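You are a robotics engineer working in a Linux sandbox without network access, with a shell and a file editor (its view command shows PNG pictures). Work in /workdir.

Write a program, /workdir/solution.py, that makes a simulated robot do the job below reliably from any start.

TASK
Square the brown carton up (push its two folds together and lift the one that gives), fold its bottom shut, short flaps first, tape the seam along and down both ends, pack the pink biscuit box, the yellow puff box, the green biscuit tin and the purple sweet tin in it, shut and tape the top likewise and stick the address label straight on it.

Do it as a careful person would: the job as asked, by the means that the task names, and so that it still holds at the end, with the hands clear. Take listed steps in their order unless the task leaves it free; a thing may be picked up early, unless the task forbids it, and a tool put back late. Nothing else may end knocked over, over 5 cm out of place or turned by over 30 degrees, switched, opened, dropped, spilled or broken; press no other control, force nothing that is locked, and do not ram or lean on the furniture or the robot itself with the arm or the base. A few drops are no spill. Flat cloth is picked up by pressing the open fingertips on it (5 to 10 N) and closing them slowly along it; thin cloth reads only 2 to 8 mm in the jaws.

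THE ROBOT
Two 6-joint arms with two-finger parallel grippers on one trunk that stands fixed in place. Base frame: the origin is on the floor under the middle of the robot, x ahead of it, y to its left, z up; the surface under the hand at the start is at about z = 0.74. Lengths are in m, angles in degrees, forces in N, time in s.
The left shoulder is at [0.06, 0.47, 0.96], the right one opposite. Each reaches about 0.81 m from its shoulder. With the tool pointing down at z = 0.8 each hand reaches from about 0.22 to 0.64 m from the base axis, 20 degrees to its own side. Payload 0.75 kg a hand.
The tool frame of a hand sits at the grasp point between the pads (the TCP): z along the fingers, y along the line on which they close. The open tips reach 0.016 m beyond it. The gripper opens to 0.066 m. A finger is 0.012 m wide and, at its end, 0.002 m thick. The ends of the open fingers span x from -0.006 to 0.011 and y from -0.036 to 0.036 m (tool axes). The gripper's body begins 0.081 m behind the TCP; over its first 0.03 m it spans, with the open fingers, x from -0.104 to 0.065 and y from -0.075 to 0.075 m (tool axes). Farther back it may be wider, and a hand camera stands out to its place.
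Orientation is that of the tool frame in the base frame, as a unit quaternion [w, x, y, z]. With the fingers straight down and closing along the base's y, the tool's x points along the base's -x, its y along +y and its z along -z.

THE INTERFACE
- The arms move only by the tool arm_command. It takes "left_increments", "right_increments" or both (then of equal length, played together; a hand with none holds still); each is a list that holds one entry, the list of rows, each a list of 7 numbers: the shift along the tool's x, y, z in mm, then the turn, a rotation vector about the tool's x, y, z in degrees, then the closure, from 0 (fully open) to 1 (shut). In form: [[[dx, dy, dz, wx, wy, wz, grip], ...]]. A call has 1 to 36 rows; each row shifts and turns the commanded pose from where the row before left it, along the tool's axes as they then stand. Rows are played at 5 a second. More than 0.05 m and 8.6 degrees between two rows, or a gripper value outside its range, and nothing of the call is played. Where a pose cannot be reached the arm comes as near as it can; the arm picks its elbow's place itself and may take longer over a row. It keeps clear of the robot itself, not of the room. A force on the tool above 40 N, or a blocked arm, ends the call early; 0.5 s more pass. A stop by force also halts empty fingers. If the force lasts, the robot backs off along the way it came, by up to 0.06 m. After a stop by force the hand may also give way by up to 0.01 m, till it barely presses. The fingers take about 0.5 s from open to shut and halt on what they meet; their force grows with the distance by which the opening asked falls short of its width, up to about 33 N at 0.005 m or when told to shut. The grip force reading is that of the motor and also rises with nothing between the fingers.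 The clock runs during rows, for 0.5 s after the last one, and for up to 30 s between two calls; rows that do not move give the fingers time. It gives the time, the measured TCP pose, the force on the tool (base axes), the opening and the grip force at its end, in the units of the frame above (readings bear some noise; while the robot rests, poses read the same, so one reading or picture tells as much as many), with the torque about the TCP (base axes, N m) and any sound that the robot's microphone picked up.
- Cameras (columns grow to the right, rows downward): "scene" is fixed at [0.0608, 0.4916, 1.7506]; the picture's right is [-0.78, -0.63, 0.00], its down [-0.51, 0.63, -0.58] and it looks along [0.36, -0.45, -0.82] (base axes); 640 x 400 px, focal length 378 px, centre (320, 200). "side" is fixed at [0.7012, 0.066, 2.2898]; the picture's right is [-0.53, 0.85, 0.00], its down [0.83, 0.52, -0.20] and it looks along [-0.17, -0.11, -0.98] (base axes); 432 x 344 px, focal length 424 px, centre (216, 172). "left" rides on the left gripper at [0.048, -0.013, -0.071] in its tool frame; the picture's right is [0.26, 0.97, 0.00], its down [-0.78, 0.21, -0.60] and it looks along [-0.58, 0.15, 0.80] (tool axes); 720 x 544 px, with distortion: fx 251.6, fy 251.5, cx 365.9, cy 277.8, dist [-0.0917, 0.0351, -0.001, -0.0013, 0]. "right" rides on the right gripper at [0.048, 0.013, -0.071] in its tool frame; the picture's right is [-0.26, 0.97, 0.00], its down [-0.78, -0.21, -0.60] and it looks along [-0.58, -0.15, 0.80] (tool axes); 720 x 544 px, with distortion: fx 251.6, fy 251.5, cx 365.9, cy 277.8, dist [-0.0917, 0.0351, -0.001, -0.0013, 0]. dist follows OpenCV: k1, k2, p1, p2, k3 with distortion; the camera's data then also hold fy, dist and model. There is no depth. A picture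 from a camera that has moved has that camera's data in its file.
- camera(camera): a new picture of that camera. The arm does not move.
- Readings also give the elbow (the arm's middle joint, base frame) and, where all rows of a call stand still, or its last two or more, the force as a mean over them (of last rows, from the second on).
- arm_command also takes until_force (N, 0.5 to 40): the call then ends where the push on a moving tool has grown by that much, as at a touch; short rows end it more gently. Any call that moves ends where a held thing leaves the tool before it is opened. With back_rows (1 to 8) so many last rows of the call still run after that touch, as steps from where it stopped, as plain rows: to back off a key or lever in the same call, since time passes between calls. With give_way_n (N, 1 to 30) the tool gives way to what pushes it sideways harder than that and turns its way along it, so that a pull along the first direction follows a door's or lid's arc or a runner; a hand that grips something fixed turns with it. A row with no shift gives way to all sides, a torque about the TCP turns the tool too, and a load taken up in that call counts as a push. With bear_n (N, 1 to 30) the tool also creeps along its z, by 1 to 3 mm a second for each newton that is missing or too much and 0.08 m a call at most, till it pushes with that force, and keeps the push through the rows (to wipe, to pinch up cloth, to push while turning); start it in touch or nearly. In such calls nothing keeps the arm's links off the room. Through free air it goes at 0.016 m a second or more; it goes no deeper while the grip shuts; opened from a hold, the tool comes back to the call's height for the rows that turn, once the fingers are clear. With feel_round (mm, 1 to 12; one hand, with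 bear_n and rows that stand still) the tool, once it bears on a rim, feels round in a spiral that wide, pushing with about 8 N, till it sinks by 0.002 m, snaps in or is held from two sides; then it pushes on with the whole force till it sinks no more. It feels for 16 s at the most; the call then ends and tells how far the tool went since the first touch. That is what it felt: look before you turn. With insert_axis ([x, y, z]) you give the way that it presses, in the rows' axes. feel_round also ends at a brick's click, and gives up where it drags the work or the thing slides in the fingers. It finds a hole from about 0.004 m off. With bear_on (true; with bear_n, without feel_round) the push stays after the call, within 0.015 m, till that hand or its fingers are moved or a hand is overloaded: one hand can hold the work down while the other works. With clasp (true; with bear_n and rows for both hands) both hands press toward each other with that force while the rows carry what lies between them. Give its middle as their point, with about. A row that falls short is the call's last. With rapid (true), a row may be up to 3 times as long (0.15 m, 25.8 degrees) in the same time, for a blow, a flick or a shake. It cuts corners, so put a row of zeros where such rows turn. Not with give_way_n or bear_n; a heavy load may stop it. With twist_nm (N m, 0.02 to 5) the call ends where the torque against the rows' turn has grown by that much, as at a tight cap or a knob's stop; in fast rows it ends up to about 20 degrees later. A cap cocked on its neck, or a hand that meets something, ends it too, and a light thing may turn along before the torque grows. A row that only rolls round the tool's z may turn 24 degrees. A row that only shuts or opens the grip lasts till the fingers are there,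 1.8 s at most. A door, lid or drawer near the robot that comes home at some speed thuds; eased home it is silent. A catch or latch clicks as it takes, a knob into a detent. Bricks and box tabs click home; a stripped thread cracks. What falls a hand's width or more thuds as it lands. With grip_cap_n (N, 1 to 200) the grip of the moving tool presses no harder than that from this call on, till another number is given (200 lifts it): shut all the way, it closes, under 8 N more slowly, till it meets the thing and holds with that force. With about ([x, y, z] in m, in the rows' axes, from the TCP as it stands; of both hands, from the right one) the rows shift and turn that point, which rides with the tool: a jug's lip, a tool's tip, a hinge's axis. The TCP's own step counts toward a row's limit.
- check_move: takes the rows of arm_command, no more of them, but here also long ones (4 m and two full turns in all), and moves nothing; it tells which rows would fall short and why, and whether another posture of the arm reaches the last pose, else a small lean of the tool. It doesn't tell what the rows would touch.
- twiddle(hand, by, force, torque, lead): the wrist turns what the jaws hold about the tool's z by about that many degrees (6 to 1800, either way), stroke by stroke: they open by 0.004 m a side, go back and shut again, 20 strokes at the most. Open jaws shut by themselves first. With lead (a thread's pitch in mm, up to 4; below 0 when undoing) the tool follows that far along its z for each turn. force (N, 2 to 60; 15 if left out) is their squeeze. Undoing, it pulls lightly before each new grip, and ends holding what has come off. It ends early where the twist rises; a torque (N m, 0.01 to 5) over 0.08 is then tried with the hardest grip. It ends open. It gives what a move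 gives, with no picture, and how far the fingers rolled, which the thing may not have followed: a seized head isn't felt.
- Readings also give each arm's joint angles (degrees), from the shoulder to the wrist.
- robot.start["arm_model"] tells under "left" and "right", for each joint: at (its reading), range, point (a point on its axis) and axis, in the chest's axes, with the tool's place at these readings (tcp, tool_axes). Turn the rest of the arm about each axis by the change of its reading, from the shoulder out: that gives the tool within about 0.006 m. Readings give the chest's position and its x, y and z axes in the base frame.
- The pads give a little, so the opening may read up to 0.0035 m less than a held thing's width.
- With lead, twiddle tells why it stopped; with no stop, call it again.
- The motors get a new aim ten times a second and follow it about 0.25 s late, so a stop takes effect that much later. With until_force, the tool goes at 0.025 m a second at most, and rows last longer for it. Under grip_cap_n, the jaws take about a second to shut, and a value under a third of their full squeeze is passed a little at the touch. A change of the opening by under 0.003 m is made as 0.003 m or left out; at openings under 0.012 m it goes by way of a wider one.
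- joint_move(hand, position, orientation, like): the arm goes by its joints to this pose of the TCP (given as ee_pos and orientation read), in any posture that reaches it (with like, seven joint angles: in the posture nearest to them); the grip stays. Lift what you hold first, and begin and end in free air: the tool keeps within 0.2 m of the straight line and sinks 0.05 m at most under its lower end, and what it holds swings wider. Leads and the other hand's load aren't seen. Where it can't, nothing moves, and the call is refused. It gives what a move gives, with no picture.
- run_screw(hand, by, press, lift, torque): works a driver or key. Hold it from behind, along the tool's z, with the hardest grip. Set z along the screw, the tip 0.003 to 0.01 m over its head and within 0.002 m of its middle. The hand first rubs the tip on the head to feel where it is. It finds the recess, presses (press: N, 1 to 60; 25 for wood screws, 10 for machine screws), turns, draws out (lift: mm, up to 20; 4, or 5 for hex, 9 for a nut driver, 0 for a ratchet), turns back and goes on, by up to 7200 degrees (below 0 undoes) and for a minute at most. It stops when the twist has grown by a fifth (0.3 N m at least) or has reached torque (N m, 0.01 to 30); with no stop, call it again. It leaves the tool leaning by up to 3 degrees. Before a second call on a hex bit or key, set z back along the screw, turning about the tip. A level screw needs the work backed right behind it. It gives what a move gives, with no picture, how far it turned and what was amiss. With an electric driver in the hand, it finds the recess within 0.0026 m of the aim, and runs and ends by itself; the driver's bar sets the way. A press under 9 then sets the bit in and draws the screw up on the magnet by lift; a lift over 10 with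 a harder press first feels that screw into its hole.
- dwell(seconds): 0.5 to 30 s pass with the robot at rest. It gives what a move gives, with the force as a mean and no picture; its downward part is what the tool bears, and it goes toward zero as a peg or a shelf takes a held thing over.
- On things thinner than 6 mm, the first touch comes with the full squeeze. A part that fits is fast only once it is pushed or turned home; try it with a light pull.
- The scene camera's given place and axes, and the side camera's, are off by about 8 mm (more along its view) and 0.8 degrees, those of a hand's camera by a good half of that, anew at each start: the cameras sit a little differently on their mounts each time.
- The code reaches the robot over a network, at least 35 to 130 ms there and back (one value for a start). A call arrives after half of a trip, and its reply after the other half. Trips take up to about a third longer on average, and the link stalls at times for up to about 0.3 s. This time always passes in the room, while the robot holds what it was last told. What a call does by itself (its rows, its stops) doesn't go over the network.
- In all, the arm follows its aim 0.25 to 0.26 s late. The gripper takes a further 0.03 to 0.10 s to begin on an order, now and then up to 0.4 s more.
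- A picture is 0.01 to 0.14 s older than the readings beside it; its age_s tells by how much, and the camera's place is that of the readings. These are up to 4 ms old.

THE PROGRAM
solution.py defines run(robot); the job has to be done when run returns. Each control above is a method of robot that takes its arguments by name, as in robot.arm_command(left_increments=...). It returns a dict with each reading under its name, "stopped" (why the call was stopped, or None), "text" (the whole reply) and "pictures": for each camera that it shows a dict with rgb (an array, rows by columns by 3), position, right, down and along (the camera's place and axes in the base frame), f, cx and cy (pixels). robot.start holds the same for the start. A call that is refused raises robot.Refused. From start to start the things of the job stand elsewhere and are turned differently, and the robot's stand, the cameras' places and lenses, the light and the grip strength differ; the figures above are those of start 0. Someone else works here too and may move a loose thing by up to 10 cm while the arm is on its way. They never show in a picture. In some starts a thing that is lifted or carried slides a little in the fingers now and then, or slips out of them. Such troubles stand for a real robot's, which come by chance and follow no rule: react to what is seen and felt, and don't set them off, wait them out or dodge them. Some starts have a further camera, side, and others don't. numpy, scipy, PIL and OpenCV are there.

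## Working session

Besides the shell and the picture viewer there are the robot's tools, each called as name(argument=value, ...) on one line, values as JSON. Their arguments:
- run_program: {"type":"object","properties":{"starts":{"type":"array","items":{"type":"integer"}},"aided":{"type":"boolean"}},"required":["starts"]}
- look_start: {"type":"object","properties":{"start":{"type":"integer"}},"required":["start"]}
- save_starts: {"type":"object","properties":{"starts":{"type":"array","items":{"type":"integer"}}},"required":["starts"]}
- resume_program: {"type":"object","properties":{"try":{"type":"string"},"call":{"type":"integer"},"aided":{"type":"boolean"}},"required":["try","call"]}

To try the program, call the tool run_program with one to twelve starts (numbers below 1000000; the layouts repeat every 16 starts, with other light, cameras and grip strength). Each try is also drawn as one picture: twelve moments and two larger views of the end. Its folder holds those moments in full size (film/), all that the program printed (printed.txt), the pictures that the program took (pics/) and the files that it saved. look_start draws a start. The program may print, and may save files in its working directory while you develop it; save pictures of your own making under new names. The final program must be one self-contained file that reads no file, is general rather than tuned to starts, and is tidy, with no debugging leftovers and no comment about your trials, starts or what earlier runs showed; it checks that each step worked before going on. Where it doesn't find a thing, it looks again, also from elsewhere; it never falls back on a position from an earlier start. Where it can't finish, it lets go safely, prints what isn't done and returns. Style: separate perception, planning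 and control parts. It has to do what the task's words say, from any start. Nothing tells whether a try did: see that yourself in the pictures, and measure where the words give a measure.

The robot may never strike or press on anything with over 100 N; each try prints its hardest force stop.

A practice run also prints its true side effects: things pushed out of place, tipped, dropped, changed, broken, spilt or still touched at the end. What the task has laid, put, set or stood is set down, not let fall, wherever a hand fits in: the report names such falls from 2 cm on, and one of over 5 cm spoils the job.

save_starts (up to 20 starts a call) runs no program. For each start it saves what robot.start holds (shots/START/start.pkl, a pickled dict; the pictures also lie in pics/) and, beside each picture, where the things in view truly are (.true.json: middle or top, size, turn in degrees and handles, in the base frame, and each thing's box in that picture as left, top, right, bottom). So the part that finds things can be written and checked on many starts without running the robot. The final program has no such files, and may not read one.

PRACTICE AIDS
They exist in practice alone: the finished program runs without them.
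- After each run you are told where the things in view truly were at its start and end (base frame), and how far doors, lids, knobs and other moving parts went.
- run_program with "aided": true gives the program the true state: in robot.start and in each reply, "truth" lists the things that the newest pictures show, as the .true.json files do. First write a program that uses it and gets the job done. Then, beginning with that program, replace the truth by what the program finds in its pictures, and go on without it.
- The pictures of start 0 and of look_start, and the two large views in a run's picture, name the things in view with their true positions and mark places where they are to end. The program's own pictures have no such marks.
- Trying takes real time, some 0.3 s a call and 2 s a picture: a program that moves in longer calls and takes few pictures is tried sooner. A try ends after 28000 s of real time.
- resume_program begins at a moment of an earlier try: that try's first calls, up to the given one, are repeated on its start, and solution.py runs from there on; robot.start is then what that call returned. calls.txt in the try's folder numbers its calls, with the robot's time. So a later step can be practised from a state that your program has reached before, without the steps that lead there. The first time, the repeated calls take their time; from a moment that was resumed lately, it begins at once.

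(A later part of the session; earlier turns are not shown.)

```bash
cd /workdir/dev; cat b_zplan.py
```

```text
# ======================================================================
# Planning: free routes
# ======================================================================

PARK = np.array([20, 0, 100, 0, 80, 20.0])
LOW_THINGS = FEEDER_TOP
CLEARANCE = 0.025
HAND_OUTLINE = np.array([(x, side * y, z) for side in (1, -1) for x, y, z in (
    (0.003, 0.012, 0.017), (0.003, 0.036, 0.017), (0.003, 0.05, -0.035),                                # fingers
    (0.033, 0.075, -0.081), (-0.033, 0.075, -0.081), (0.033, 0.075, -0.103), (-0.033, 0.075, -0.103),   # rail
    (0.065, 0.02, -0.07), (-0.06, 0.02, -0.085), (-0.115, 0.02, -0.089), (-0.115, 0.02, -0.15),         # camera, stalk
    (0.035, 0.035, -0.2), (-0.035, 0.035, -0.2))])                                                      # wrist


class Obstacle:
    """The box, or the upright drum, round some points that are given in a frame."""

    def __init__(self, frame, points, is_drum=False):
        self.into, self.is_drum = inv(frame), is_drum
        low, high = np.min(points, axis=0), np.max(points, axis=0)
        self.centre, self.half = (low + high) / 2, (high - low) / 2

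    def distance(self, points):
        local = np.abs(at(self.into, points) - self.centre)
        if self.is_drum:
            local[..., 0], local[..., 1] = np.hypot(local[..., 0], local[..., 1]), 0
        beyond = local - self.half
        return np.min(np.linalg.norm(np.maximum(beyond, 0), axis=-1) + np.minimum(beyond.max(axis=-1), 0), axis=-1)


def posture_for(hand, poses, present, offsets):
    """Joint angles for the first pose from which the others can be passed with room to spare."""
    def merit(start):
        q, room = start, room_in_joints(start, offsets)
        for A, B in zip(poses, poses[1:]):
            for t in np.linspace(0.125, 1, 8):
                if room > 0:
                    q, before = inverse(hand, blend(A, B, t), q), q
                    room = min(room, room_in_joints(q, offsets), 75 - np.abs(q - before).max() if q is not None else -90)
        return min(room, 10) - np.abs(start - present).sum() / 200, room

    best = max(postures(hand, poses[0]), key=merit, default=None)
    if best is None or merit(best)[1] <= 0:
        raise Trouble(f"the {hand} hand cannot work from {np.round(poses[0][:3, 3], 3)}")
    return best


def outline_along(hand, outline, route, count=8):
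    joints = np.vstack([route[:1]] + [np.linspace(a, b, count + 1)[1:] for a, b in zip(route, route[1:])])
    return np.array([at(forward(hand, q), outline) for q in joints])


def find_route(hand, outline, start, end, obstacles):
    """Joint waypoints to an end that keep clear of the low things, the trunk and the obstacles."""
    def intrusion(route):
        points = outline_along(hand, outline, route, 24 // (len(route) - 1))
        wrist = points[:, np.flatnonzero(HAND_OUTLINE[:, 2] == -HAND_LENGTH)].mean(axis=1)
        gaps = np.array([points[..., 2].min(axis=1) - LOW_THINGS, np.maximum(wrist[:, 0] - 0.17, wrist[:, 2] - 0.93),
                         points[..., 0].min(axis=1) - 0.08] + [obstacle.distance(points) for obstacle in obstacles])
        way = np.r_[0, np.cumsum(np.linalg.norm(np.diff(points[:, 0], axis=0), axis=1))]
        wanted = np.minimum(CLEARANCE, np.minimum(gaps[:, :1] + 0.1 * way, gaps[:, -1:] + 0.1 * (way[-1] - way)) - 0.004)
        return np.sum(np.maximum(wanted - gaps, 0))

    def cost(vias):
        route = np.vstack([start, vias, end])
        inside = intrusion(route) + sum(max(0, 5 - room_in_joints(q)) for q in vias)
        return inside + 1e-4 * np.abs(np.diff(route, axis=0)).max(axis=1).sum(), inside

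    if intrusion(np.array([start, end])) == 0:
        return [end]
    chance = np.random.default_rng(0)
    vias = np.linspace(start, end, 4)[1:3]
    least = cost(vias)
    for attempt in range(900):
        spread = np.array([10, 14, 14, 20, 20, 25]) * chance.choice([0.3, 1, 2])
        trial = vias + chance.normal(size=(chance.choice([1, 2]), 6)) * spread * (chance.random((2, 6)) < 0.5)
        if cost(trial) < least:
            vias, least = trial, cost(trial)
        if least[1] == 0 and attempt > 120:
            break
    if least[1] > 0.02:
        raise Trouble(f"the {hand} hand finds no free way")
    return [*vias, end]


def pass_freely(routes):
    """Whether the hands stay apart however they move along their routes."""
    left, right = (outline_along(hand, HAND_OUTLINE, np.array(routes[hand])).reshape(-1, 3) for hand in SIDE)
    return np.linalg.norm(left[:, None] - right, axis=2).min() > 0.06


# ======================================================================
# Planning: hand poses for the work
# ======================================================================

END_WALL = HALF_LENGTH + CARD
STOP_OPENING = 0.005
ROLLER_RADIUS, OPENING_PER_TWIST = 0.011, 0.0003
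ROLLER = pose((0.140, -0.051, -0.003), np.c_[(-cosd(55), -sind(55), 0), (0, 0, 1), (cosd(145), sind(145), 0)])
GUN_GRASP = pose((-0.040, -0.018, 0.001), tool(0, 0, 180))
GUN_DROOP = pose((-0.001, 0, 0), rot_z(-1.3))       # makes up for how the gun hangs in the fingers along a seam
GUN_NOSE = np.array((0.14, -0.051, -0.029))
GUN_LOAD = (0.42, at(inv(GUN_GRASP), (0.02, 0, 0)))
GUN_OUTLINE = np.vstack([block(inv(GUN_GRASP), (0.03, 0.03, 0.056), ROLLER[:3, 3]),
                         *(solid[::3] for solid in gun_shape(inv(GUN_GRASP)))])


def touch(point, R, contact=(0, 0, 0.017)):
    """The tool pose that has a point of the hand at a point."""
    return pose(np.asarray(point, float) - R @ contact, R)


def aim_tool(z, x):
    y = unit(np.cross(z, x))
    return np.c_[np.cross(y, unit(z)), y, unit(z)]


def raised(T, height):
    return shifted(T, height * Z)


def within_reach(hand, T, reach=0.578):
    """The pose leant about the fingertips toward the shoulder as far as the arm needs."""
    tip = at(T, (0, 0, TIP))
    axis = unit(np.cross(-T[:3, 2], shoulder(hand) - tip))
    for lean in np.arange(0, 60, 0.5):
        leant = about(tip, rot_vec(axis * lean)) @ T
        if np.linalg.norm(at(leant, (0, 0, -HAND_LENGTH)) - shoulder(hand)) < reach:
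            break
    return leant


def viewpoint(hand, target, azimuth, tilt, distance):
    """A pose from which the hand's camera sees a target past the fingers, leant further where the reach asks it."""
    R, eye = tool(azimuth, tilt), camera_mount(hand)[:3, 3]
    T = pose(np.asarray(target) - R @ (eye + distance * unit((-0.17, 0, 1))), R)
    axis = unit(np.cross(-T[:3, 2], shoulder(hand) - target))
    for lean in range(0, 60, 2):
        leant = about(target, rot_vec(axis * lean)) @ T
        if np.linalg.norm(at(leant, (0, 0, -HAND_LENGTH)) - shoulder(hand)) < 0.57:
            break
    return leant


# In the frame Carton.base, while the carton lies on a long wall:

def on_flat_carton(hand):
    return touch((-0.03, 0.14 * SIDE[hand] - HALF_WIDTH, 0.009), tool(0, 0), FINGERTIP)


def at_low_fold(tilt, up):
    """The left fingertips, one on the table and one just above it, as a stop for the fold that stays down."""
    edge = (0.0025, -STOP_OPENING / 2 - 0.002, 0.017)
    return touch((0, END_WALL, (STOP_OPENING + 0.004) * sind(tilt) + up), tool(-90, tilt, -90), edge)


PLANTED, SKIMMING, LEANING = at_low_fold(23, 0), at_low_fold(23, 0.002), at_low_fold(38, 0.003)


def rising_fold(angle):
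    """Where the right fold is once the short walls have risen by an angle."""
    return np.array([0, -HALF_LENGTH - 2 * HALF_WIDTH * cosd(angle), CARD + 2 * HALF_WIDTH * sind(angle)])


def in_rising_fold(angle, opening=0.02):
    """The inner right fingertip between the layers of that fold; the outer one, on the table, gives it its height."""
    return touch(rising_fold(angle), tool(90, 20, 90), (0.0025, opening / 2 + 0.002, 0.017))


def round_rising_fold(angle, up=0.0, opening=0.055, tilt=25):
    """The right hand with one finger beside that fold and one over it."""
    fold = rising_fold(angle)
    between = np.array([0, cosd(tilt), sind(tilt)])
    face = np.array([0, -sind(angle), -cosd(angle)]) if angle > 90 - tilt else -between
    height = fold[2] + CARD + up - opening / 2 * between[2]
    middle = np.linalg.solve(np.array([X, Z, face]), (0, height, CARD + (fold + opening / 2 * between) @ face))
    return touch(middle, tool(90, tilt, 90), FINGERTIP)


# In the frame Carton.rim:

def pinching_short_flap(hand, shear):
    s = SIDE[hand]
    R = rot_y(-90).T @ tool(0, 58)
    return pose((0, s * HALF_LENGTH, 0), rot_z(-shear / 2)) @ pose((0.005, s * 0.002, 0.0315), R)


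def on_flap(angle, radius, off=CARD):
    """How far inward and how far up from its hinge a point on a flap's outer face lies."""
    return radius * sind(angle) - off * cosd(angle), radius * cosd(angle) + off * sind(angle)


def over_short_wall(hand, inward, up):
    """Fingers open along the seam, the inner one at a place counted from the short flap's hinge."""
    s, R = SIDE[hand], tool(0, 15)
    inner = (0.0025, -s * (FULL_OPENING / 2 + 0.001), 0.017)
    return touch((0.022, s * (HALF_LENGTH - inward), up - SHORT_DROP), R, inner)


def on_long_flap(hand, angle, radius=0.052, off=CARD):
    """Shut fingertips on the outer face of a long flap; the left hand has the far one."""
    s = SIDE[hand]
    inward, up = on_flap(angle, radius, off)
    return touch((s * (HALF_WIDTH - inward), 0.002 * s, up), rot_y(12 * s) @ tool(-90 * s, 32, 90 - 90 * s))


def inside_long_flap(hand, angle, radius=0.055):
    """Shut fingertips on the inner face of a long flap that leans outward by an angle; the right hand has the far one."""
    s = SIDE[hand]
    inward, up = on_flap(-angle, radius, -0.003)
    return touch((-s * (HALF_WIDTH - inward), 0.002 * s, up), rot_y(-10 * (hand == "right")) @ tool(-90 * s, 35, 0))


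def astride_seam(up):
    return touch((0, 0.045, up), tool(-90, 42), (0.008, 0, 0.017))


def beside_seam(up):
    return touch((0.058, 0.055, up), aim_tool((-0.55, -0.35, -0.76), -X))


def with_roller(along, up, pitch, lean=0):
    """The hand's pose for a place of the gun's roller over the seam; a lean about the seam raises the wrist."""
    return pose((0, along, up), rot_y(lean) @ rot_z(90) @ rot_y(pitch)) @ inv(ROLLER) @ GUN_GRASP


def on_end_wall(hand, height, rise, roll, swing=0.0, off=0.0):
    """Shut fingertips on an end wall, the hand rising from them at an angle and rolled about the wall's normal."""
    s = SIDE[hand]
    R = rot_z(swing) @ rot_x(s * rise) @ rot_y(roll) @ tool(-90 * s, 90)
    return touch((0, s * (END_WALL + off + 0.002), height), R, FINGERTIP)


def laying_label(along, up, across=-0.031):
    return touch((across, along, up), tool(90, 62, 90), FINGERTIP)


def on_label(along, up, across=-0.031):
    return touch((across, along, up), tool(-90, 35), (0.008, 0, 0.017))


# In the frames of the other things:

def pinching_label(along, up, tilt=55):
    return touch((along, 0, up), tool(0, tilt, 90), FINGERTIP)


def gripping_goods(name):
    return touch((0, 0, -0.016), tool(0, 12 * (name != TINS[1])), FINGERTIP)


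def place_in_carton(name):
    """Where a thing's top is to end, in the frame Carton.rim: boxes side by side, and a tin on each."""
    side = 1 if name in (BOXES[0], TINS[0]) else -1
    floor = 0.005 - 2 * HALF_HEIGHT
    if name in BOXES:
        return pose((side * 0.032, 0, floor + BOX_SIZE[2] + 0.006), rot_y(-11 * side) @ rot_z(-90))
    return pose((side * 0.032, 0, floor + BOX_SIZE[2] + TIN_SIZE[2] + 0.005), rot_x(-5))


def carrying(grasp, over_carton):
    """The left hand's way from a grasp toward the carton: low over the other goods, and up before the flaps."""
    before_flaps = blend(grasp, over_carton, max(0, 1 - 0.19 / np.linalg.norm((over_carton - grasp)[:2, 3])))
    before_flaps[2, 3] = over_carton[2, 3]
    return [within_reach("left", T) for T in (raised(grasp, 0.055), before_flaps)]


def gun_raising(lying):
    """Hand poses that stand the gun up while its nose stays on the table."""
    nose = at(lying, GUN_NOSE)
    upright = pose(nose, rot_z(heading(lying[:3, 0]) / 2 + 145)) @ inv(ROLLER)
    poses = []
    for t in np.linspace(0.1, 1, 13):
        R = blend(lying, upright, t)[:3, :3]
        poses.append(touch(nose + Z * 0.013 * np.sqrt(max(0, 1 - R[2, 2] ** 2)), R, GUN_NOSE) @ GUN_GRASP)
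    return poses


def gun_grasp(gun, offsets):
    """The grasp of the lying gun's handle, leant as little as the wrist allows, and a pose above it."""
    for lean in range(6, 14):
        grasp = gun @ pose(GUN_GRASP[:3, 3], rot_x(lean) @ GUN_GRASP[:3, :3])
        if any(room_in_joints(flipped, offsets) > 3 for flipped in postures("right", grasp)[1:]):
            break
    return grasp, gun @ pose(GUN_GRASP[:3, 3], rot_x(lean + 6) @ GUN_GRASP[:3, :3]) @ pose(-0.13 * Z)


def roomiest(places, hand_poses, things):
    """The first place at which hands keep well clear of the things on the table, or else the clearest."""
    here = np.eye(4)
    handle, roll = gun_shape(here)
    obstacles = [Obstacle(things[GUN], handle), Obstacle(things[GUN], roll, True),
                 Obstacle(things[LABEL], [(-0.057, -0.06, -0.075), (0.086, 0.06, 0)]),
                 *(Obstacle(things[name], box_shape(here)[0]) for name in BOXES),
                 *(Obstacle(things[name], tin_shape(here)[0], True) for name in TINS)]
    half_shut = HAND_OUTLINE * np.where(HAND_OUTLINE[:, 2:] > -0.04, (1, 0.55, 1), 1)
    points = np.vstack([at(T, half_shut) for T in hand_poses])
    return max(places, key=lambda place: min(0.018, *(o.distance(at(place, points)) for o in obstacles)))
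```

```bash
cd /workdir/dev; cat c_control.py
```

```text
# ======================================================================
# Control
# ======================================================================

ROW_TIME, ROW_SHIFT, ROW_TURN, CALL_ROWS = 0.2, 0.042, 7.0, 36
FULL_OPENING = 0.066
JOINT_GIVE = np.array([0.9, 0.14, 0.15, 0.55, 0.55, 1.0])     # degrees per N m
JOINT_PLAY = np.array([0.06, 0.27, 0.27, 0.1, 0.17, 0.12])    # degrees, from friction
PLAY_PER_TORQUE = np.array([0, 0.06, 0, 0, 0, 0])
NO_LOAD = (0.0, np.zeros(3))
NOTHING = np.zeros((0, 3))
OPEN, SHUT = 0.0, 1.0
FINGERTIP = np.array((0.0025, 0, 0.017))


def closure(opening):
    return float(np.clip(1 - opening / FULL_OPENING, 0, 1))


def camera_mount(hand):
    s = SIDE[hand]
    axes = [[0.256 * s, -0.776, -0.5763], [0.9666, 0.2063 * s, 0.152 * s], [0.001 * s, -0.596, 0.803]]
    return pose((0.048, -0.0133 * s, -0.0707), square_up(np.array(axes)))


class Arm:
    """One arm: its calibration, its last readings and the command that it holds."""

    def __init__(self, hand):
        self.hand = hand
        self.offsets = np.zeros(6)
        self.mount = camera_mount(hand)
        self.cast = np.zeros(2)
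        self.blind = np.False_
        self.read = None
        self.aim = None
        self.command = None
        self.synced = False
        self.lean = np.zeros(6)
        self.grip = OPEN
        self.load = NO_LOAD
        self.held = NOTHING
        self.push = np.zeros(3)
        self.push_point = FINGERTIP
        self.width = FULL_OPENING

    def take_readings(self, reply):
        joints = np.array(reply[self.hand + "_joint angles"], float)[[0, 1, 3, 4, 5, 6]]
        J = jacobian(self.hand, joints)[:3]
        miss = np.array(reply[self.hand + "_ee_pos"]) - forward(self.hand, joints)[:3, 3]
        self.read = joints + np.degrees(J.T @ np.linalg.solve(J @ J.T + 0.01 * np.eye(3), miss))
        self.width = reply[self.hand + "_width"]

    @property
    def joints(self):
        return self.read + self.offsets

    @property
    def pose(self):
        return forward(self.hand, self.joints)

    @property
    def goal(self):
        return forward(self.hand, self.aim)

    @property
    def outline(self):
        return np.vstack([HAND_OUTLINE, self.held])

    def command_for(self, q, lean):
        """The pose to command so that the soft joints come to rest at q."""
        torques = gravity_torques(self.hand, q, self.load)
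        play = JOINT_PLAY + PLAY_PER_TORQUE * np.abs(torques)
        lever = forward(self.hand, q)[:3, :3] @ self.push_point
        torques = torques - jacobian(self.hand, q).T @ np.r_[self.push, np.cross(lever, self.push)]
        return forward(self.hand, q - self.offsets - JOINT_GIVE * torques + play * lean)

    def joints_along(self, poses):
        q, path = self.aim, []
        for T in poses:
            q = inverse(self.hand, T, q)
            if room_in_joints(q, self.offsets) < 0:
                raise Trouble(f"the {self.hand} hand cannot reach {np.round(T[:3, 3], 3)}")
            path.append(q)
        return path


def row_between(A, B, grip):
    D = inv(A) @ B
    return [*(D[:3, 3] * 1000).tolist(), *turn_of(D[:3, :3]).tolist(), float(grip)]


def rows_needed(A, B, speed):
    """How many rows the step takes at a speed in m/s; turns are slowed in proportion."""
    step = min(ROW_SHIFT, speed * ROW_TIME)
    turn = min(ROW_TURN, 1.5 + 250 * step)
    return max(np.linalg.norm(B[:3, 3] - A[:3, 3]) / step, np.linalg.norm(turn_of(A[:3, :3].T @ B[:3, :3])) / turn)


def joint_rows(hand, route):
    rows = []
    for start, end in zip(route, route[1:]):
        poses = [forward(hand, q) for q in np.linspace(start, end, 9)]
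        count = int(8 * max(rows_needed(A, B, 1.0) for A, B in zip(poses, poses[1:]))) + 1
        rows += list(np.linspace(start, end, count + 1)[1:])
    return rows


class Body:
    """Both arms and the link to the robot."""

    def __init__(self, robot):
        self.robot = robot
        self.arms = {hand: Arm(hand) for hand in SIDE}
        self.obstacles = {}
        self.heard = ""
        self.note(robot.start)

    def note(self, reply):
        self.heard += "".join(line for line in reply.get("text", "").splitlines() if line.startswith("heard"))
        for arm in self.arms.values():
            arm.take_readings(reply)
        return reply

    def other(self, hand):
        return self.arms["left" if hand == "right" else "right"]

    def views(self, *hands):
        self.play({hand: [self.arms[hand].aim] for hand in hands})
        return [View(self.robot.camera(camera=hand)["pictures"][hand], self.arms[hand],
                     [at(self.other(hand).pose, HAND_OUTLINE)]) for hand in hands]

    def place(self, hand, T):
        """Go to a pose by a joint move, after which the commanded pose is known exactly."""
        arm = self.arms[hand]
        q = inverse(hand, T, arm.joints)
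        lean = np.clip((q - arm.joints) / 0.3, -1, 1)
        command = arm.command_for(q, lean)
        x, y, z, w = Rotation.from_matrix(command[:3, :3]).as_quat()
        like = np.insert(q - arm.offsets, 2, 0.0)
        self.note(self.robot.joint_move(hand=hand, position=command[:3, 3].tolist(),
                                        orientation=[w, x, y, z], like=like.tolist()))
        arm.aim, arm.lean, arm.command, arm.synced = q, lean, command, True

    def resync(self, *hands):
        """In free air, renew the commanded pose of hands that were stopped."""
        for hand in hands:
            if not self.arms[hand].synced:
                self.place(hand, self.arms[hand].goal)

    def play(self, paths, grips=None, **options):
        """Play joint paths, one entry a row."""
        count = max(len(path) for path in paths.values())
        steps = {}
        for hand, path in paths.items():
            arm = self.arms[hand]
            grip = (grips or {}).get(hand, arm.grip)
            grip = [grip] * count if np.isscalar(grip) else list(grip) + [grip[-1]] * count
            q, lean, steps[hand] = arm.aim, arm.lean, []
            for i in range(count):
                ahead = path[min(i, len(path) - 1)]
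                lean, q = np.clip(lean + (ahead - q) / 0.15, -1, 1), ahead
                steps[hand].append((q, lean, arm.command_for(q, lean), grip[i]))
        while any(steps.values()):
            steps = self.split_long_rows(steps)
            count = len(next(iter(steps.values())))
            size = int(np.ceil(count / np.ceil(count / CALL_ROWS)))
            stopped, done = self.send({hand: s[:size] for hand, s in steps.items()}, options)
            if stopped and not self.only_card_gave_way(stopped):
                raise Trouble(stopped)
            steps = {hand: s[done:] for hand, s in steps.items()}

    def only_card_gave_way(self, stopped):
        """A flap that folds away between the fingers is reported like a lost load."""
        return "left the tool" in stopped and not any(len(arm.held) for arm in self.arms.values())

    def split_long_rows(self, steps):
        before = {hand: (arm.aim, arm.lean, arm.command, arm.grip) for hand, arm in self.arms.items()}
        result = {hand: [] for hand in steps}
        for row in zip(*steps.values()):
            pairs = {hand: (before[hand], step) for hand, step in zip(steps, row)}
            parts = int(max(rows_needed(a[2], b[2], 1.0) for a, b in pairs.values()) / 1.17) + 1
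            for hand, (a, b) in pairs.items():
                for t in np.arange(1, parts + 1) / parts:
                    result[hand].append((a[0] + (b[0] - a[0]) * t, b[1], blend(a[2], b[2], t), b[3]))
                before[hand] = b
        return result

    def send(self, steps, options):
        rows = {}
        for hand, part in steps.items():
            commands = [self.arms[hand].command] + [step[2] for step in part]
            rows[hand + "_increments"] = [[row_between(A, step[2], step[3]) for A, step in zip(commands, part)]]
        reply = self.note(self.robot.arm_command(**rows, **options))
        stopped = reply["stopped"] or ("out of reach" if "out of reach" in reply["text"] else None)
        done = len(part)
        digits = stopped.split("row ")[1].split()[0].strip(":,;") if "row " in (stopped or "") else ""
        if digits.isdigit():
            done = int(np.clip(int(digits), 1, done))
        for hand, part in steps.items():
            arm = self.arms[hand]
            if stopped:
                self.follow_stop(arm, part, done - 1, stopped)
            else:
                arm.aim, arm.lean, arm.command, arm.grip = part[-1]
        return stopped, done

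    def follow_stop(self, arm, part, row, why):
        """Work out where a stop has left the commanded pose."""
        measured = forward(arm.hand, arm.read)
        arm.grip, arm.lean = part[row][3], part[row][1]
        if "row's line" in why:
            line = [arm.command] + [step[2] for step in part]
            along = [blend(line[row], line[row + 1], t) for t in np.linspace(-2, 1, 61)]
            arm.command = min(along, key=lambda T: np.linalg.norm(T[:3, 3] - measured[:3, 3]))
        else:
            arm.command = arm.command_for(arm.joints, 0) if "left the tool" in why else measured
        arm.aim, arm.synced = arm.joints, False

    def move(self, speed, grips=None, **waypoints):
        """Straight tool moves through waypoints; with both hands the waypoints are passed together."""
        waypoints = {hand: [w] if isinstance(w, np.ndarray) else list(w) for hand, w in waypoints.items()}
        last = {hand: self.arms[hand].goal for hand in waypoints}
        legs = [{hand: w[min(i, len(w) - 1)] for hand, w in waypoints.items()}
                for i in range(max(len(w) for w in waypoints.values()))]
        ends = [last] + legs
        lengths = [max(1e-6, *(rows_needed(a[h], b[h], speed) for h in a)) for a, b in zip(ends, legs)]
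        lengths = [np.ceil(n) if n > 1.5 else n for n in lengths]
        marks = np.r_[0, np.cumsum(lengths)]
        poses = {hand: [] for hand in waypoints}
        for s in np.linspace(0, marks[-1], max(1, int(np.ceil(marks[-1] - 1e-3))) + 1)[1:]:
            i = min(len(legs) - 1, int(np.searchsorted(marks, s) - 1))
            for hand in poses:
                poses[hand].append(blend(ends[i][hand], legs[i][hand], (s - marks[i]) / lengths[i]))
        paths = {hand: self.arms[hand].joints_along(p) for hand, p in poses.items()}
        self.play(paths, grips)

    def swing(self, grips=None, **routes):
        """Free moves through joint waypoints."""
        paths = {hand: joint_rows(hand, [self.arms[hand].aim, *route]) for hand, route in routes.items()}
        self.play(paths, grips)

    def travel(self, grips=None, **targets):
        """Go round all obstacles to joint angles, or to the first of some poses that are to be passed next."""
        self.resync(*targets)
        now = {hand: arm.aim for hand, arm in self.arms.items()}
        routes = {}
        for hand, target in targets.items():
            arm, other = self.arms[hand], self.other(hand)
            end = posture_for(hand, target, arm.aim, arm.offsets) if isinstance(target, list) else target
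            obstacles = [*self.obstacles.values(), Obstacle(forward(other.hand, now[other.hand]), other.outline)]
            routes[hand] = find_route(hand, arm.outline, arm.aim, end, obstacles)
            now[hand] = end
        if len(routes) == 2 and pass_freely({hand: [self.arms[hand].aim, *route] for hand, route in routes.items()}):
            return self.swing(grips, **routes)
        for hand, route in routes.items():
            self.swing(grips, **{hand: route})

    def approach(self, speed, grips=None, **ways):
        """Travel to the first pose of each way and move through the second; the rest only choose the posture."""
        self.travel(grips, **ways)
        self.move(speed, **{hand: way[1] for hand, way in ways.items()})

    def press(self, **forces):
        """Set the force with which hands bear on what they touch in the next moves."""
        for hand, force in forces.items():
            self.arms[hand].push = np.zeros(3) + force

    def hold(self, rows=1, cap=None, **grips):
        """Stand still and work the fingers."""
        self.play({hand: [self.arms[hand].aim] * rows for hand in grips}, grips, **({"grip_cap_n": cap} if cap else {}))

    def feel_down(self, *hands):
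        """Lower hands step by step till they meet a surface. Returns how far each has sunk."""
        start = {hand: self.arms[hand].goal[2, 3] for hand in hands}
        moving = list(hands)
        for _ in range(9):
            before = {hand: self.arms[hand].pose[2, 3] for hand in moving}
            self.move(0.02, **{hand: shifted(self.arms[hand].goal, -0.0025 * Z) for hand in moving})
            moving = [hand for hand in moving if before[hand] - self.arms[hand].pose[2, 3] > 0.00045]
            if not moving:
                return {hand: start[hand] - self.arms[hand].pose[2, 3] for hand in hands}
        raise Trouble("the fingertips meet nothing")
```

```bash
cd /workdir/dev; sed -n 1,330p d_job.py
```

```text
# ======================================================================
# The job
# ======================================================================

CALIBRATION_POSTURES = {
    "left": [(51, 18, 100, 58, 60, 28), (56, 36, 79, 50, 43, 38), (50, 44, 59, 43, 90, 53),
             (54, 30, 77, 10, 99, -20), (58, 45, 48, -39, 99, -61), (47, 34, 71, -32, 67, -86),
             (45, 27, 87, -29, 30, -117), (53, 50, 51, -9, 34, -160), (67, 29, 94, -55, 67, -29),
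             (40, 46, 55, -164, -39, 21), (50, 44, 59, -137, -90, -127), (57, 52, 49, 138, -58, 46),
             (53, 40, 74, 144, -23, 55), (61, 31, 78, 129, -70, 90), (51, 42, 55, 154, -95, 117),
             (41, 48, 60, 42, 33, 164)],
    "right": [(38, 14, 107, 40, 76, -4), (44, 46, 63, 35, 104, 2), (66, 25, 94, -41, 88, -25),
              (52, 49, 51, -38, 92, -84), (64, 48, 58, -45, 48, -155), (36, 35, 74, -14, 35, -150),
              (43, 18, 102, -59, 30, -84), (51, 34, 82, -124, -47, -102), (57, 40, 60, -153, -90, -110),
              (37, 35, 76, -164, -24, 6), (66, 31, 85, 159, -21, -6), (50, 43, 55, 148, -49, 30),
              (42, 39, 65, 161, -93, 102), (62, 20, 101, 124, -66, 119), (55, 28, 97, 65, 35, 36),
              (54, 38, 75, 11, 29, 164)]}
SURVEY = ((0.43, 0.37, 0, 5), (0.5, 0.33, -40, 25), (0.34, 0.38, -60, 15), (0.45, 0.52, 20, 5), (0.6, 0.4, 0, 25))
SQUEEZES = ((0.02, 15), (0.017, 17), (0.023, 17))       # opening of the right fingers, force
LANES = (0.0, -0.007, 0.007)                            # how far beside the seam the roller aims
TAPING_PLACE = flat_pose(0.40, -0.038, 51)              # aslant, or the right shoulder cannot bear the gun at the far end
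BOTH_OPEN = dict.fromkeys(SIDE, OPEN)
BOTH_POINTED = dict.fromkeys(SIDE, closure(0.002))


def require(condition, otherwise):
    if not condition:
        raise Trouble(otherwise)


def is_near(A, B, distance, degrees=180):
    D = inv(A) @ B
    return np.linalg.norm(D[:2, 3]) < distance and abs(heading(D[:3, 0])) <= degrees


def outlooks(hand):
    """Target, azimuth, tilt and distance of views that cover a hand's side of the table."""
    return [((x, y * SIDE[hand], TABLE + 0.04), azimuth * SIDE[hand], tilt, 0.33) for x, y, azimuth, tilt in SURVEY]


def both(pose_of):
    return {hand: pose_of(hand) for hand in SIDE}


class Job:
    """The steps of the job. Each looks first, and raises Trouble unless it sees or feels that it has worked."""

    def __init__(self, robot):
        self.body = Body(robot)
        self.left, self.right = self.body.arms.values()
        self.carton = None
        self.things = {}
        self.squeezes = cycle(SQUEEZES)
        self.lanes = deque(LANES)
        self.label_taken = False

    def steps(self):
        def shutting(side):
            return [(f"fold the short flaps of the {side}", self.fold_short_flaps),
                    (f"fold the long flaps of the {side}", self.fold_long_flaps), (f"tape the {side}", self.tape_seam)]

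        return [("find the carton", self.calibrate), ("find the other things", self.survey),
                ("square the carton up", self.square_up), ("stand it bottom up", self.stand_up), *shutting("bottom"),
                ("set the carton straight", self.set_straight), ("turn it over", self.turn_over),
                ("open its flaps wide", self.spread_flaps),
                *((f"pack the {name}", partial(self.pack, name)) for name in BOXES + TINS),
                *shutting("top"), ("stick the label on", self.stick_label), ("take the hands away", self.park)]

    # ---- looking

    def calibrate(self):
        body, views = self.body, []
        for hand in SIDE:
            body.place(hand, forward(hand, PARK))
        for hand, postures in CALIBRATION_POSTURES.items():
            for posture in postures:
                body.swing(**{hand: [np.array(posture, float)]})
                views += body.views(hand)
            body.swing(**{hand: [PARK]})
        carton = calibrate(views)
        require(carton, "the flat carton is not seen, or it was moved meanwhile")
        for arm in body.arms.values():
            arm.aim, arm.synced = arm.joints, False
        self.expect(carton)

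    def survey(self):
        for hand, names in (("left", BOXES + TINS), ("right", (GUN, LABEL))):
            for outlook in outlooks(hand):
                missing = [name for name in names if name not in self.things]
                if missing:
                    view = self.look(hand, *outlook)
                    found = {name: find_thing(view, name) for name in missing}
                    self.things.update({name: place for name, place in found.items() if place is not None})
        missing = [name for name in (*BOXES, *TINS, GUN, LABEL) if name not in self.things]
        require(not missing, "not seen: " + ", ".join(missing))
        self.body.obstacles["leaflet"] = Obstacle(self.things[LABEL], [(0.11, -0.4, -0.1), (0.4, 0.25, 0.2)])

    def look(self, hand, target, azimuth, tilt, distance):
        self.body.travel({hand: OPEN}, **{hand: [viewpoint(hand, np.array(target), azimuth, tilt, distance)]})
        return self.body.views(hand)[0]

    def see_thing(self, name):
        """Measure a thing from close by, where it was last or else wherever it is found."""
        hand = "left" if name in BOXES + TINS else "right"
        for outlook in [None, *outlooks(hand)]:
            last = self.things[name] if outlook is None else find_thing(self.look(hand, *outlook), name)
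            for angles in ((0, 5, 0.25), (40, 15, 0.33), (-40, 15, 0.33)) if last is not None else ():
                place = find_thing(self.look(hand, last[:3, 3], *angles), name, last)
                if place is not None:
                    self.things[name] = place
                    return place
        raise Trouble(f"the {name} is not seen")

    def expect(self, carton):
        frame = flat_pose(carton.x, carton.y, carton.yaw)
        self.body.obstacles["carton"] = Obstacle(frame, at(inv(frame), np.vstack(carton.solids())))
        self.carton = carton
        return carton

    def see_carton(self, *others, spread=(3, 8, 8, 8, 8), hands=tuple(SIDE)):
        """Measure the carton, which is as expected or like one of the others."""
        target = self.carton.middle[:3, 3]
        for azimuth, tilt, distance in ((50, 30, 0.33), (25, 20, 0.38), (80, 35, 0.38)):
            self.body.travel(dict.fromkeys(hands, OPEN),
                             **{hand: [viewpoint(hand, target, -SIDE[hand] * azimuth, tilt, distance)] for hand in hands})
            carton = find_carton(self.body.views(*hands), [self.carton, *others], np.array(spread, float))
            if carton:
                return self.expect(carton)
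        raise Trouble("the carton is not seen as it should be")

    def push_both(self, frame, left, right):
        self.body.press(left=frame[:3, :3] @ left, right=frame[:3, :3] @ right)

    # ---- squaring up

    def square_up(self):
        hands = [shifted(PLANTED, 0.016 * Y), shifted(in_rising_fold(2), -0.016 * Y)]
        places = [flat_pose(x, y, 0) for x in (0.45, 0.465) for y in (0.03, 0.02, 0.04, 0.01, 0, -0.015, -0.03, 0.05)]
        place = roomiest(places, [shifted(T, -0.02 * X) for T in hands], self.things)
        for _ in range(7):
            others = [Carton.lying_on(self.carton.base, shear) for shear in (FLAT, 65, 35)]
            carton = self.see_carton(*others, spread=(15, 0, 0, 0, 0))
            if abs(carton.shear) < 18:
                return
            if carton.shear < 79:
                self.raise_walls()
            elif is_near(carton.base, place, 0.014, 4):
                self.pop_open(*next(self.squeezes))
            else:
                self.drag_flat(place)
        raise Trouble("the carton does not stay open")

    def drag_flat(self, place):
        body, base = self.body, self.carton.base

        def tips(hand, frame, up):
            return within_reach(hand, raised(frame @ on_flat_carton(hand), up))

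        way = [blend(base, place, t) for t in (0.25, 0.5, 0.75, 1)]
        body.approach(0.12, BOTH_OPEN, **both(lambda h: [tips(h, base, 0.1), tips(h, base, 0.008), tips(h, place, 0)]))
        sunk = body.feel_down(*SIDE)
        body.press(left=-6 * Z, right=-6 * Z)
        body.move(0.06, **both(lambda h: [tips(h, frame, 0.008 - sunk[h]) for frame in way]))
        lag = np.mean([(arm.goal - arm.pose)[:3, 3] for arm in body.arms.values()], axis=0) * (1, 1, 0)
        body.move(0.03, **both(lambda h: shifted(body.arms[h].goal, lag)))
        body.press(left=0, right=0)
        body.move(0.04, **both(lambda h: tips(h, place, 0.012)))
        body.move(0.15, **both(lambda h: tips(h, place, 0.1)))
        self.expect(Carton.lying_on(place, FLAT))

    def bend(self, base, level, right_pose, angles, push, backing=None):
        """Lead the right fold up through some angles, while the left hand backs the low one."""
        self.push_both(base, (0, -push[0], -1.5), (0, push[0], -push[1]))
        right = [within_reach("right", raised(base @ right_pose(a), level["right"])) for a in np.linspace(*angles, 6)[1:]]
        left = {} if backing is None else {"left": raised(base @ backing, level["left"])}
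        self.body.move(0.05, right=right, **left)

    def reach_folds(self, base, right, opening, feeling):
        """Come down beside both folds. Returns how much higher than expected the feeling hands find the table."""
        self.body.approach(0.12, {"left": closure(STOP_OPENING), "right": closure(opening)},
                           left=[base @ shifted(PLANTED, (0, 0.016, up)) for up in (0.11, 0.007)],
                           right=[base @ shifted(right, (0, -0.016, up)) for up in (0.11, 0.007)])
        sunk = self.body.feel_down(*feeling)
        require(min(sunk.values()) > 0, "the fingers have come down on something")
        return both(lambda h: 0.007 - sunk.get(h, sunk["left"]))

    def spread_of_hands(self):
        """How much farther apart the hands are than they would be on the folds of a carton that follows them."""
        return ((self.left.pose - self.left.goal) - (self.right.pose - self.right.goal))[1, 3]

    def pop_open(self, opening, force):
        """Push the folds together and lift the right one, till the creases keep the walls a little apart."""
        body, base = self.body, self.carton.base @ pose(-0.02 * X)
        aside, fold = flat_pose(0.43, min(base[1, 3], -0.04), 0), partial(in_rising_fold, opening=opening)
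        level = self.reach_folds(base, fold(2), opening, SIDE)
        self.push_both(base, (0, -5, -2), (0, 5, -1.5))
        body.move(0.02, left=raised(base @ PLANTED, level["left"]), right=raised(base @ fold(2), level["right"]))
        self.bend(base, level, fold, (2, 11), (5, 0), PLANTED)
        require(self.spread_of_hands() > -0.011, "the folds are not between the fingers")
        for angles, push in (((11, 11), (9, 0.5)), ((11, 11), (12, 1)), ((11, 12), (force, 1)), ((12, 20), (force, 2)),
                             ((20, 24), (11, 2)), ((24, 45), (7, 2))):
            self.bend(base, level, fold, angles, push, PLANTED)
        gave = abs(self.spread_of_hands()) < 0.014
        way = ((base, (45, 48), (6, 3), SKIMMING), (aside, (48, 50), (6, 3), SKIMMING), (aside, (50, 62), (6, 3), LEANING),
               (aside, (62, 85), (5, 5), LEANING), (aside, (85, 62), (3, 2), LEANING), (aside, (62, 50), (3, 1), SKIMMING),
               (base, (50, 50), (3, 1), SKIMMING), (base, (50, 22), (0, 0), PLANTED))
        for frame, *stage in way if gave else [(base, (45, 3), (3, 0), PLANTED)]:
            self.bend(frame, level, fold, *stage)
        body.press(left=0, right=0)
        body.move(0.08, **both(lambda h: [shifted(body.arms[h].goal, (0, 0.015 * SIDE[h], up)) for up in (0.004, 0.1)]))
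        self.expect(Carton.lying_on(self.carton.base, 68 if gave else FLAT))

    def raise_walls(self):
        """Bend the walls well past square, so that they spring back to about square."""
        body, base, angle = self.body, self.carton.base, 90 - self.carton.shear
        aside, half_up = flat_pose(0.45, min(base[1, 3], -0.04), 0), max(angle, 50)
        level = self.reach_folds(base, round_rising_fold(angle, 0.008), 0.055, ["left"])
        body.move(0.025, left=raised(base @ PLANTED, level["left"]),
                  right=raised(base @ round_rising_fold(angle, 0.008), level["right"]))
        for frame, *stage in ((base, (angle, angle), (4, 1), PLANTED), (base, (angle, half_up), (7, 3), PLANTED),
                              (base, (half_up, half_up), (7, 3), SKIMMING), (aside, (half_up, half_up), (7, 3), SKIMMING),
                              (aside, (half_up, 72), (7, 5), LEANING), (aside, (72, 90), (5, 8), LEANING)):
            self.bend(frame, level, round_rising_fold, *stage)
        body.press(left=0, right=(0, 4, -12))
        body.move(0.05, left=shifted(self.left.goal, (0, 0.012, 0.015)), right=self.right.goal)
        body.move(0.15, left=[shifted(self.left.goal, d) for d in ((0, 0.01, 0.07), (0, 0.13, 0.13))])
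        for angles, push in (((90, 107), (3, 9)), ((107, 121), (1, 6)), ((121, 136), (0, 4)), ((136, 97), (0, 3))):
            self.bend(aside, level, round_rising_fold, angles, push)
        body.press(left=0, right=0)
        body.move(0.05, right=[shifted(self.right.goal, (0, -back, up)) for back, up in ((0.01, 0.012), (0.06, 0.016))])
        body.move(0.15, right=shifted(self.right.goal, (0, -0.02, 0.07)))
        self.expect(Carton.lying_on(aside, 9))

    def stand_up(self):
        """Take the carton by its short bottom flaps and stand it on the open top ones."""
        body, carton = self.body, self.carton
        if carton.stance != "lying":
            carton = self.see_carton(Carton.lying_on(flat_pose(0.45, -0.02, 0), 9), spread=(8, 0, 0, 0, 0))
        if carton.stance == "lying":
            standing = Carton.standing("bottom up", flat_pose(0.37, -0.015, 0), (0, 0, 0, 0))
            way = [blend(carton.middle, standing.middle, a / 90) for a in range(0, 91, 10)]
            for frame, a in zip(way, range(0, 91, 10)):
                frame[2, 3] = TABLE + 0.012 + (HALF_HEIGHT + FLAP) * sind(a) + (HALF_WIDTH + CARD) * cosd(a)
            pinch = both(lambda h: carton.rim @ pinching_short_flap(h, carton.shear))
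            carry = both(lambda h: [frame @ pose(HALF_HEIGHT * Z) @ pinching_short_flap(h, 2) for frame in way + [standing.middle]])
            back = pose(-0.075 * Z)
            body.approach(0.12, BOTH_OPEN, **both(lambda h: [shifted(pinch[h] @ back, (0, 0.03 * SIDE[h], 0.09)), pinch[h] @ back, *carry[h]]))
            body.move(0.08, **pinch)
            body.hold(4, left=SHUT, right=SHUT)
            require(all(0.0012 < arm.width < 0.006 for arm in body.arms.values()), "the flaps are not in the fingers")
            self.expect(standing)
            body.move(0.1, **carry)
            body.hold(3, left=closure(0.03), right=closure(0.03))
            body.move(0.1, **both(lambda h: pose(carry[h][-1][:3, 3] + (-0.01, 0, 0.085), tool(0, -10))))
            self.see_carton()

    # ---- shutting

    def fold_short_flaps(self):
        """Fold the short flaps in, crease them against their walls, and by that grip set the carton aslant."""
        body, rim = self.body, self.see_carton().rim

        def pushing(hand, angle, radius=0.047, off=CARD):
            return within_reach(hand, rim @ over_short_wall(hand, *on_flap(angle, radius, off)))

        body.approach(0.1, BOTH_OPEN, **both(lambda h: [pushing(h, 0, 0.11, 0.035), pushing(h, 0, 0.055, 0.02), pushing(h, 80)]))
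        for start, inward, down in ((0, 3, 0), (40, 1, 2)):
            self.push_both(rim, (0, -inward, -down), (0, inward, -down))
            body.move(0.05, **both(lambda h: [pushing(h, start + step) for step in range(0, 41, 10)]))
        body.press(left=-3 * Z, right=-3 * Z)
        body.move(0.05, **both(lambda h: [rim @ over_short_wall(h, 0.045, -0.01), rim @ over_short_wall(h, 0.04, -0.03)]))
        body.press(left=0, right=0)
        shutting = [closure(opening) for opening in (0.05, 0.036, 0.024, 0.016, 0.011, 0.011)]
        body.hold(6, cap=200, left=shutting, right=shutting)

        aslant = self.expect(Carton.standing(self.carton.stance, TAPING_PLACE, (*self.carton.flaps[:2], 95, 95))).rim
        lift = 0.012 if self.carton.stance == "bottom up" else 0.002
        way = [raised(blend(rim, aslant, t), lift) for t in np.linspace(0, 1, 6)] + [aslant]
        body.move(0.07, **both(lambda h: [frame @ over_short_wall(h, 0.04, -0.03) for frame in way]))
        body.hold(4, left=OPEN, right=OPEN)
        body.move(0.1, **both(lambda h: [within_reach(h, aslant @ over_short_wall(h, *place), 0.585)
                                         for place in ((0.05, 0.01), (0.03, 0.11))]))
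        near, far = self.carton.flaps[:2]
        carton = self.see_carton(*(self.carton.with_flaps(near, far, *short) for short in ((10, 95), (95, 10))))
        require(min(carton.flaps[2:]) > 60, "a short flap stands open")

    def fold_long_flaps(self):
        body, rim = self.body, self.carton.rim
        off = 0.022 + FLAP * sind(max(0, -min(self.carton.flaps[:2])))
        body.approach(0.1, BOTH_POINTED, **both(lambda h: [
            within_reach(h, rim @ on_long_flap(h, *place)) for place in ((0, 0.105, off), (0, 0.048, off), (0,), (95,))]))
        for start, end, inward, down in ((0, 0, 4, 0), (0, 40, 6, 2), (40, 70, 3, 6), (70, 95, 0, 9)):
            self.push_both(rim, (-inward, 0, -down), (inward, 0, -down))
            body.move(0.05, **both(lambda h: [rim @ on_long_flap(h, a) for a in np.linspace(start, end, 5)]))
        body.press(left=0, right=0)
        body.move(0.1, **both(lambda h: [rim @ on_long_flap(h, 60), rim @ on_long_flap(h, 30),
                                         rim @ shifted(on_long_flap(h, 25), (0, 0.05 * SIDE[h], 0.06))]))
        self.expect(self.carton.with_flaps(45, 45, 95, 95))
        carton = self.see_carton(*(self.carton.with_flaps(*long, 95, 95) for long in ((0, 45), (45, 0))), spread=(3, 12, 12, 0, 0))
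        require(min(carton.flaps[:2]) > 18, "a long flap stands open")

    def tape_seam(self):
        body, shut = self.body, (90, 90, 95, 95)
        rim = self.see_carton(self.carton.with_flaps(45, 45, 95, 95), spread=(3, 12, 12, 0, 0)).rim
        body.approach(0.1, {"left": OPEN}, left=[rim @ astride_seam(up) for up in (0.09, 0.03, 0)])
        body.press(left=-12 * Z)
        body.move(0.05, left=rim @ astride_seam(0))
        require((self.left.pose - self.left.goal)[2, 3] < 0.014, "the long flaps do not go down")
        self.expect(self.carton.with_flaps(*shut))
        rim = self.see_carton(spread=(2, 0, 0, 0, 0), hands=["right"]).rim
        self.take_gun()
        self.run_tape(rim)
        self.put_gun_back()
        if not self.seam_is_taped():
            self.lanes.rotate(-1)
            raise Trouble("the tape does not cover the seam and both ends")

    def take_gun(self):
        body, right = self.body, self.right
        for _ in range(3):
            gun = self.see_thing(GUN)
            grasp, above = gun_grasp(gun, right.offsets)
            raising = gun_raising(shifted(gun, -0.05 * X))
            body.approach(0.1, {"right": closure(0.05)},
                          right=[above, blend(above, grasp, 0.45), grasp, *raising, raised(raising[-1], 0.15)])
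            seen = find_thing(body.views("right")[0], GUN, gun)
            if seen is not None and is_near(seen, gun, 0.014, 5):
                break
```

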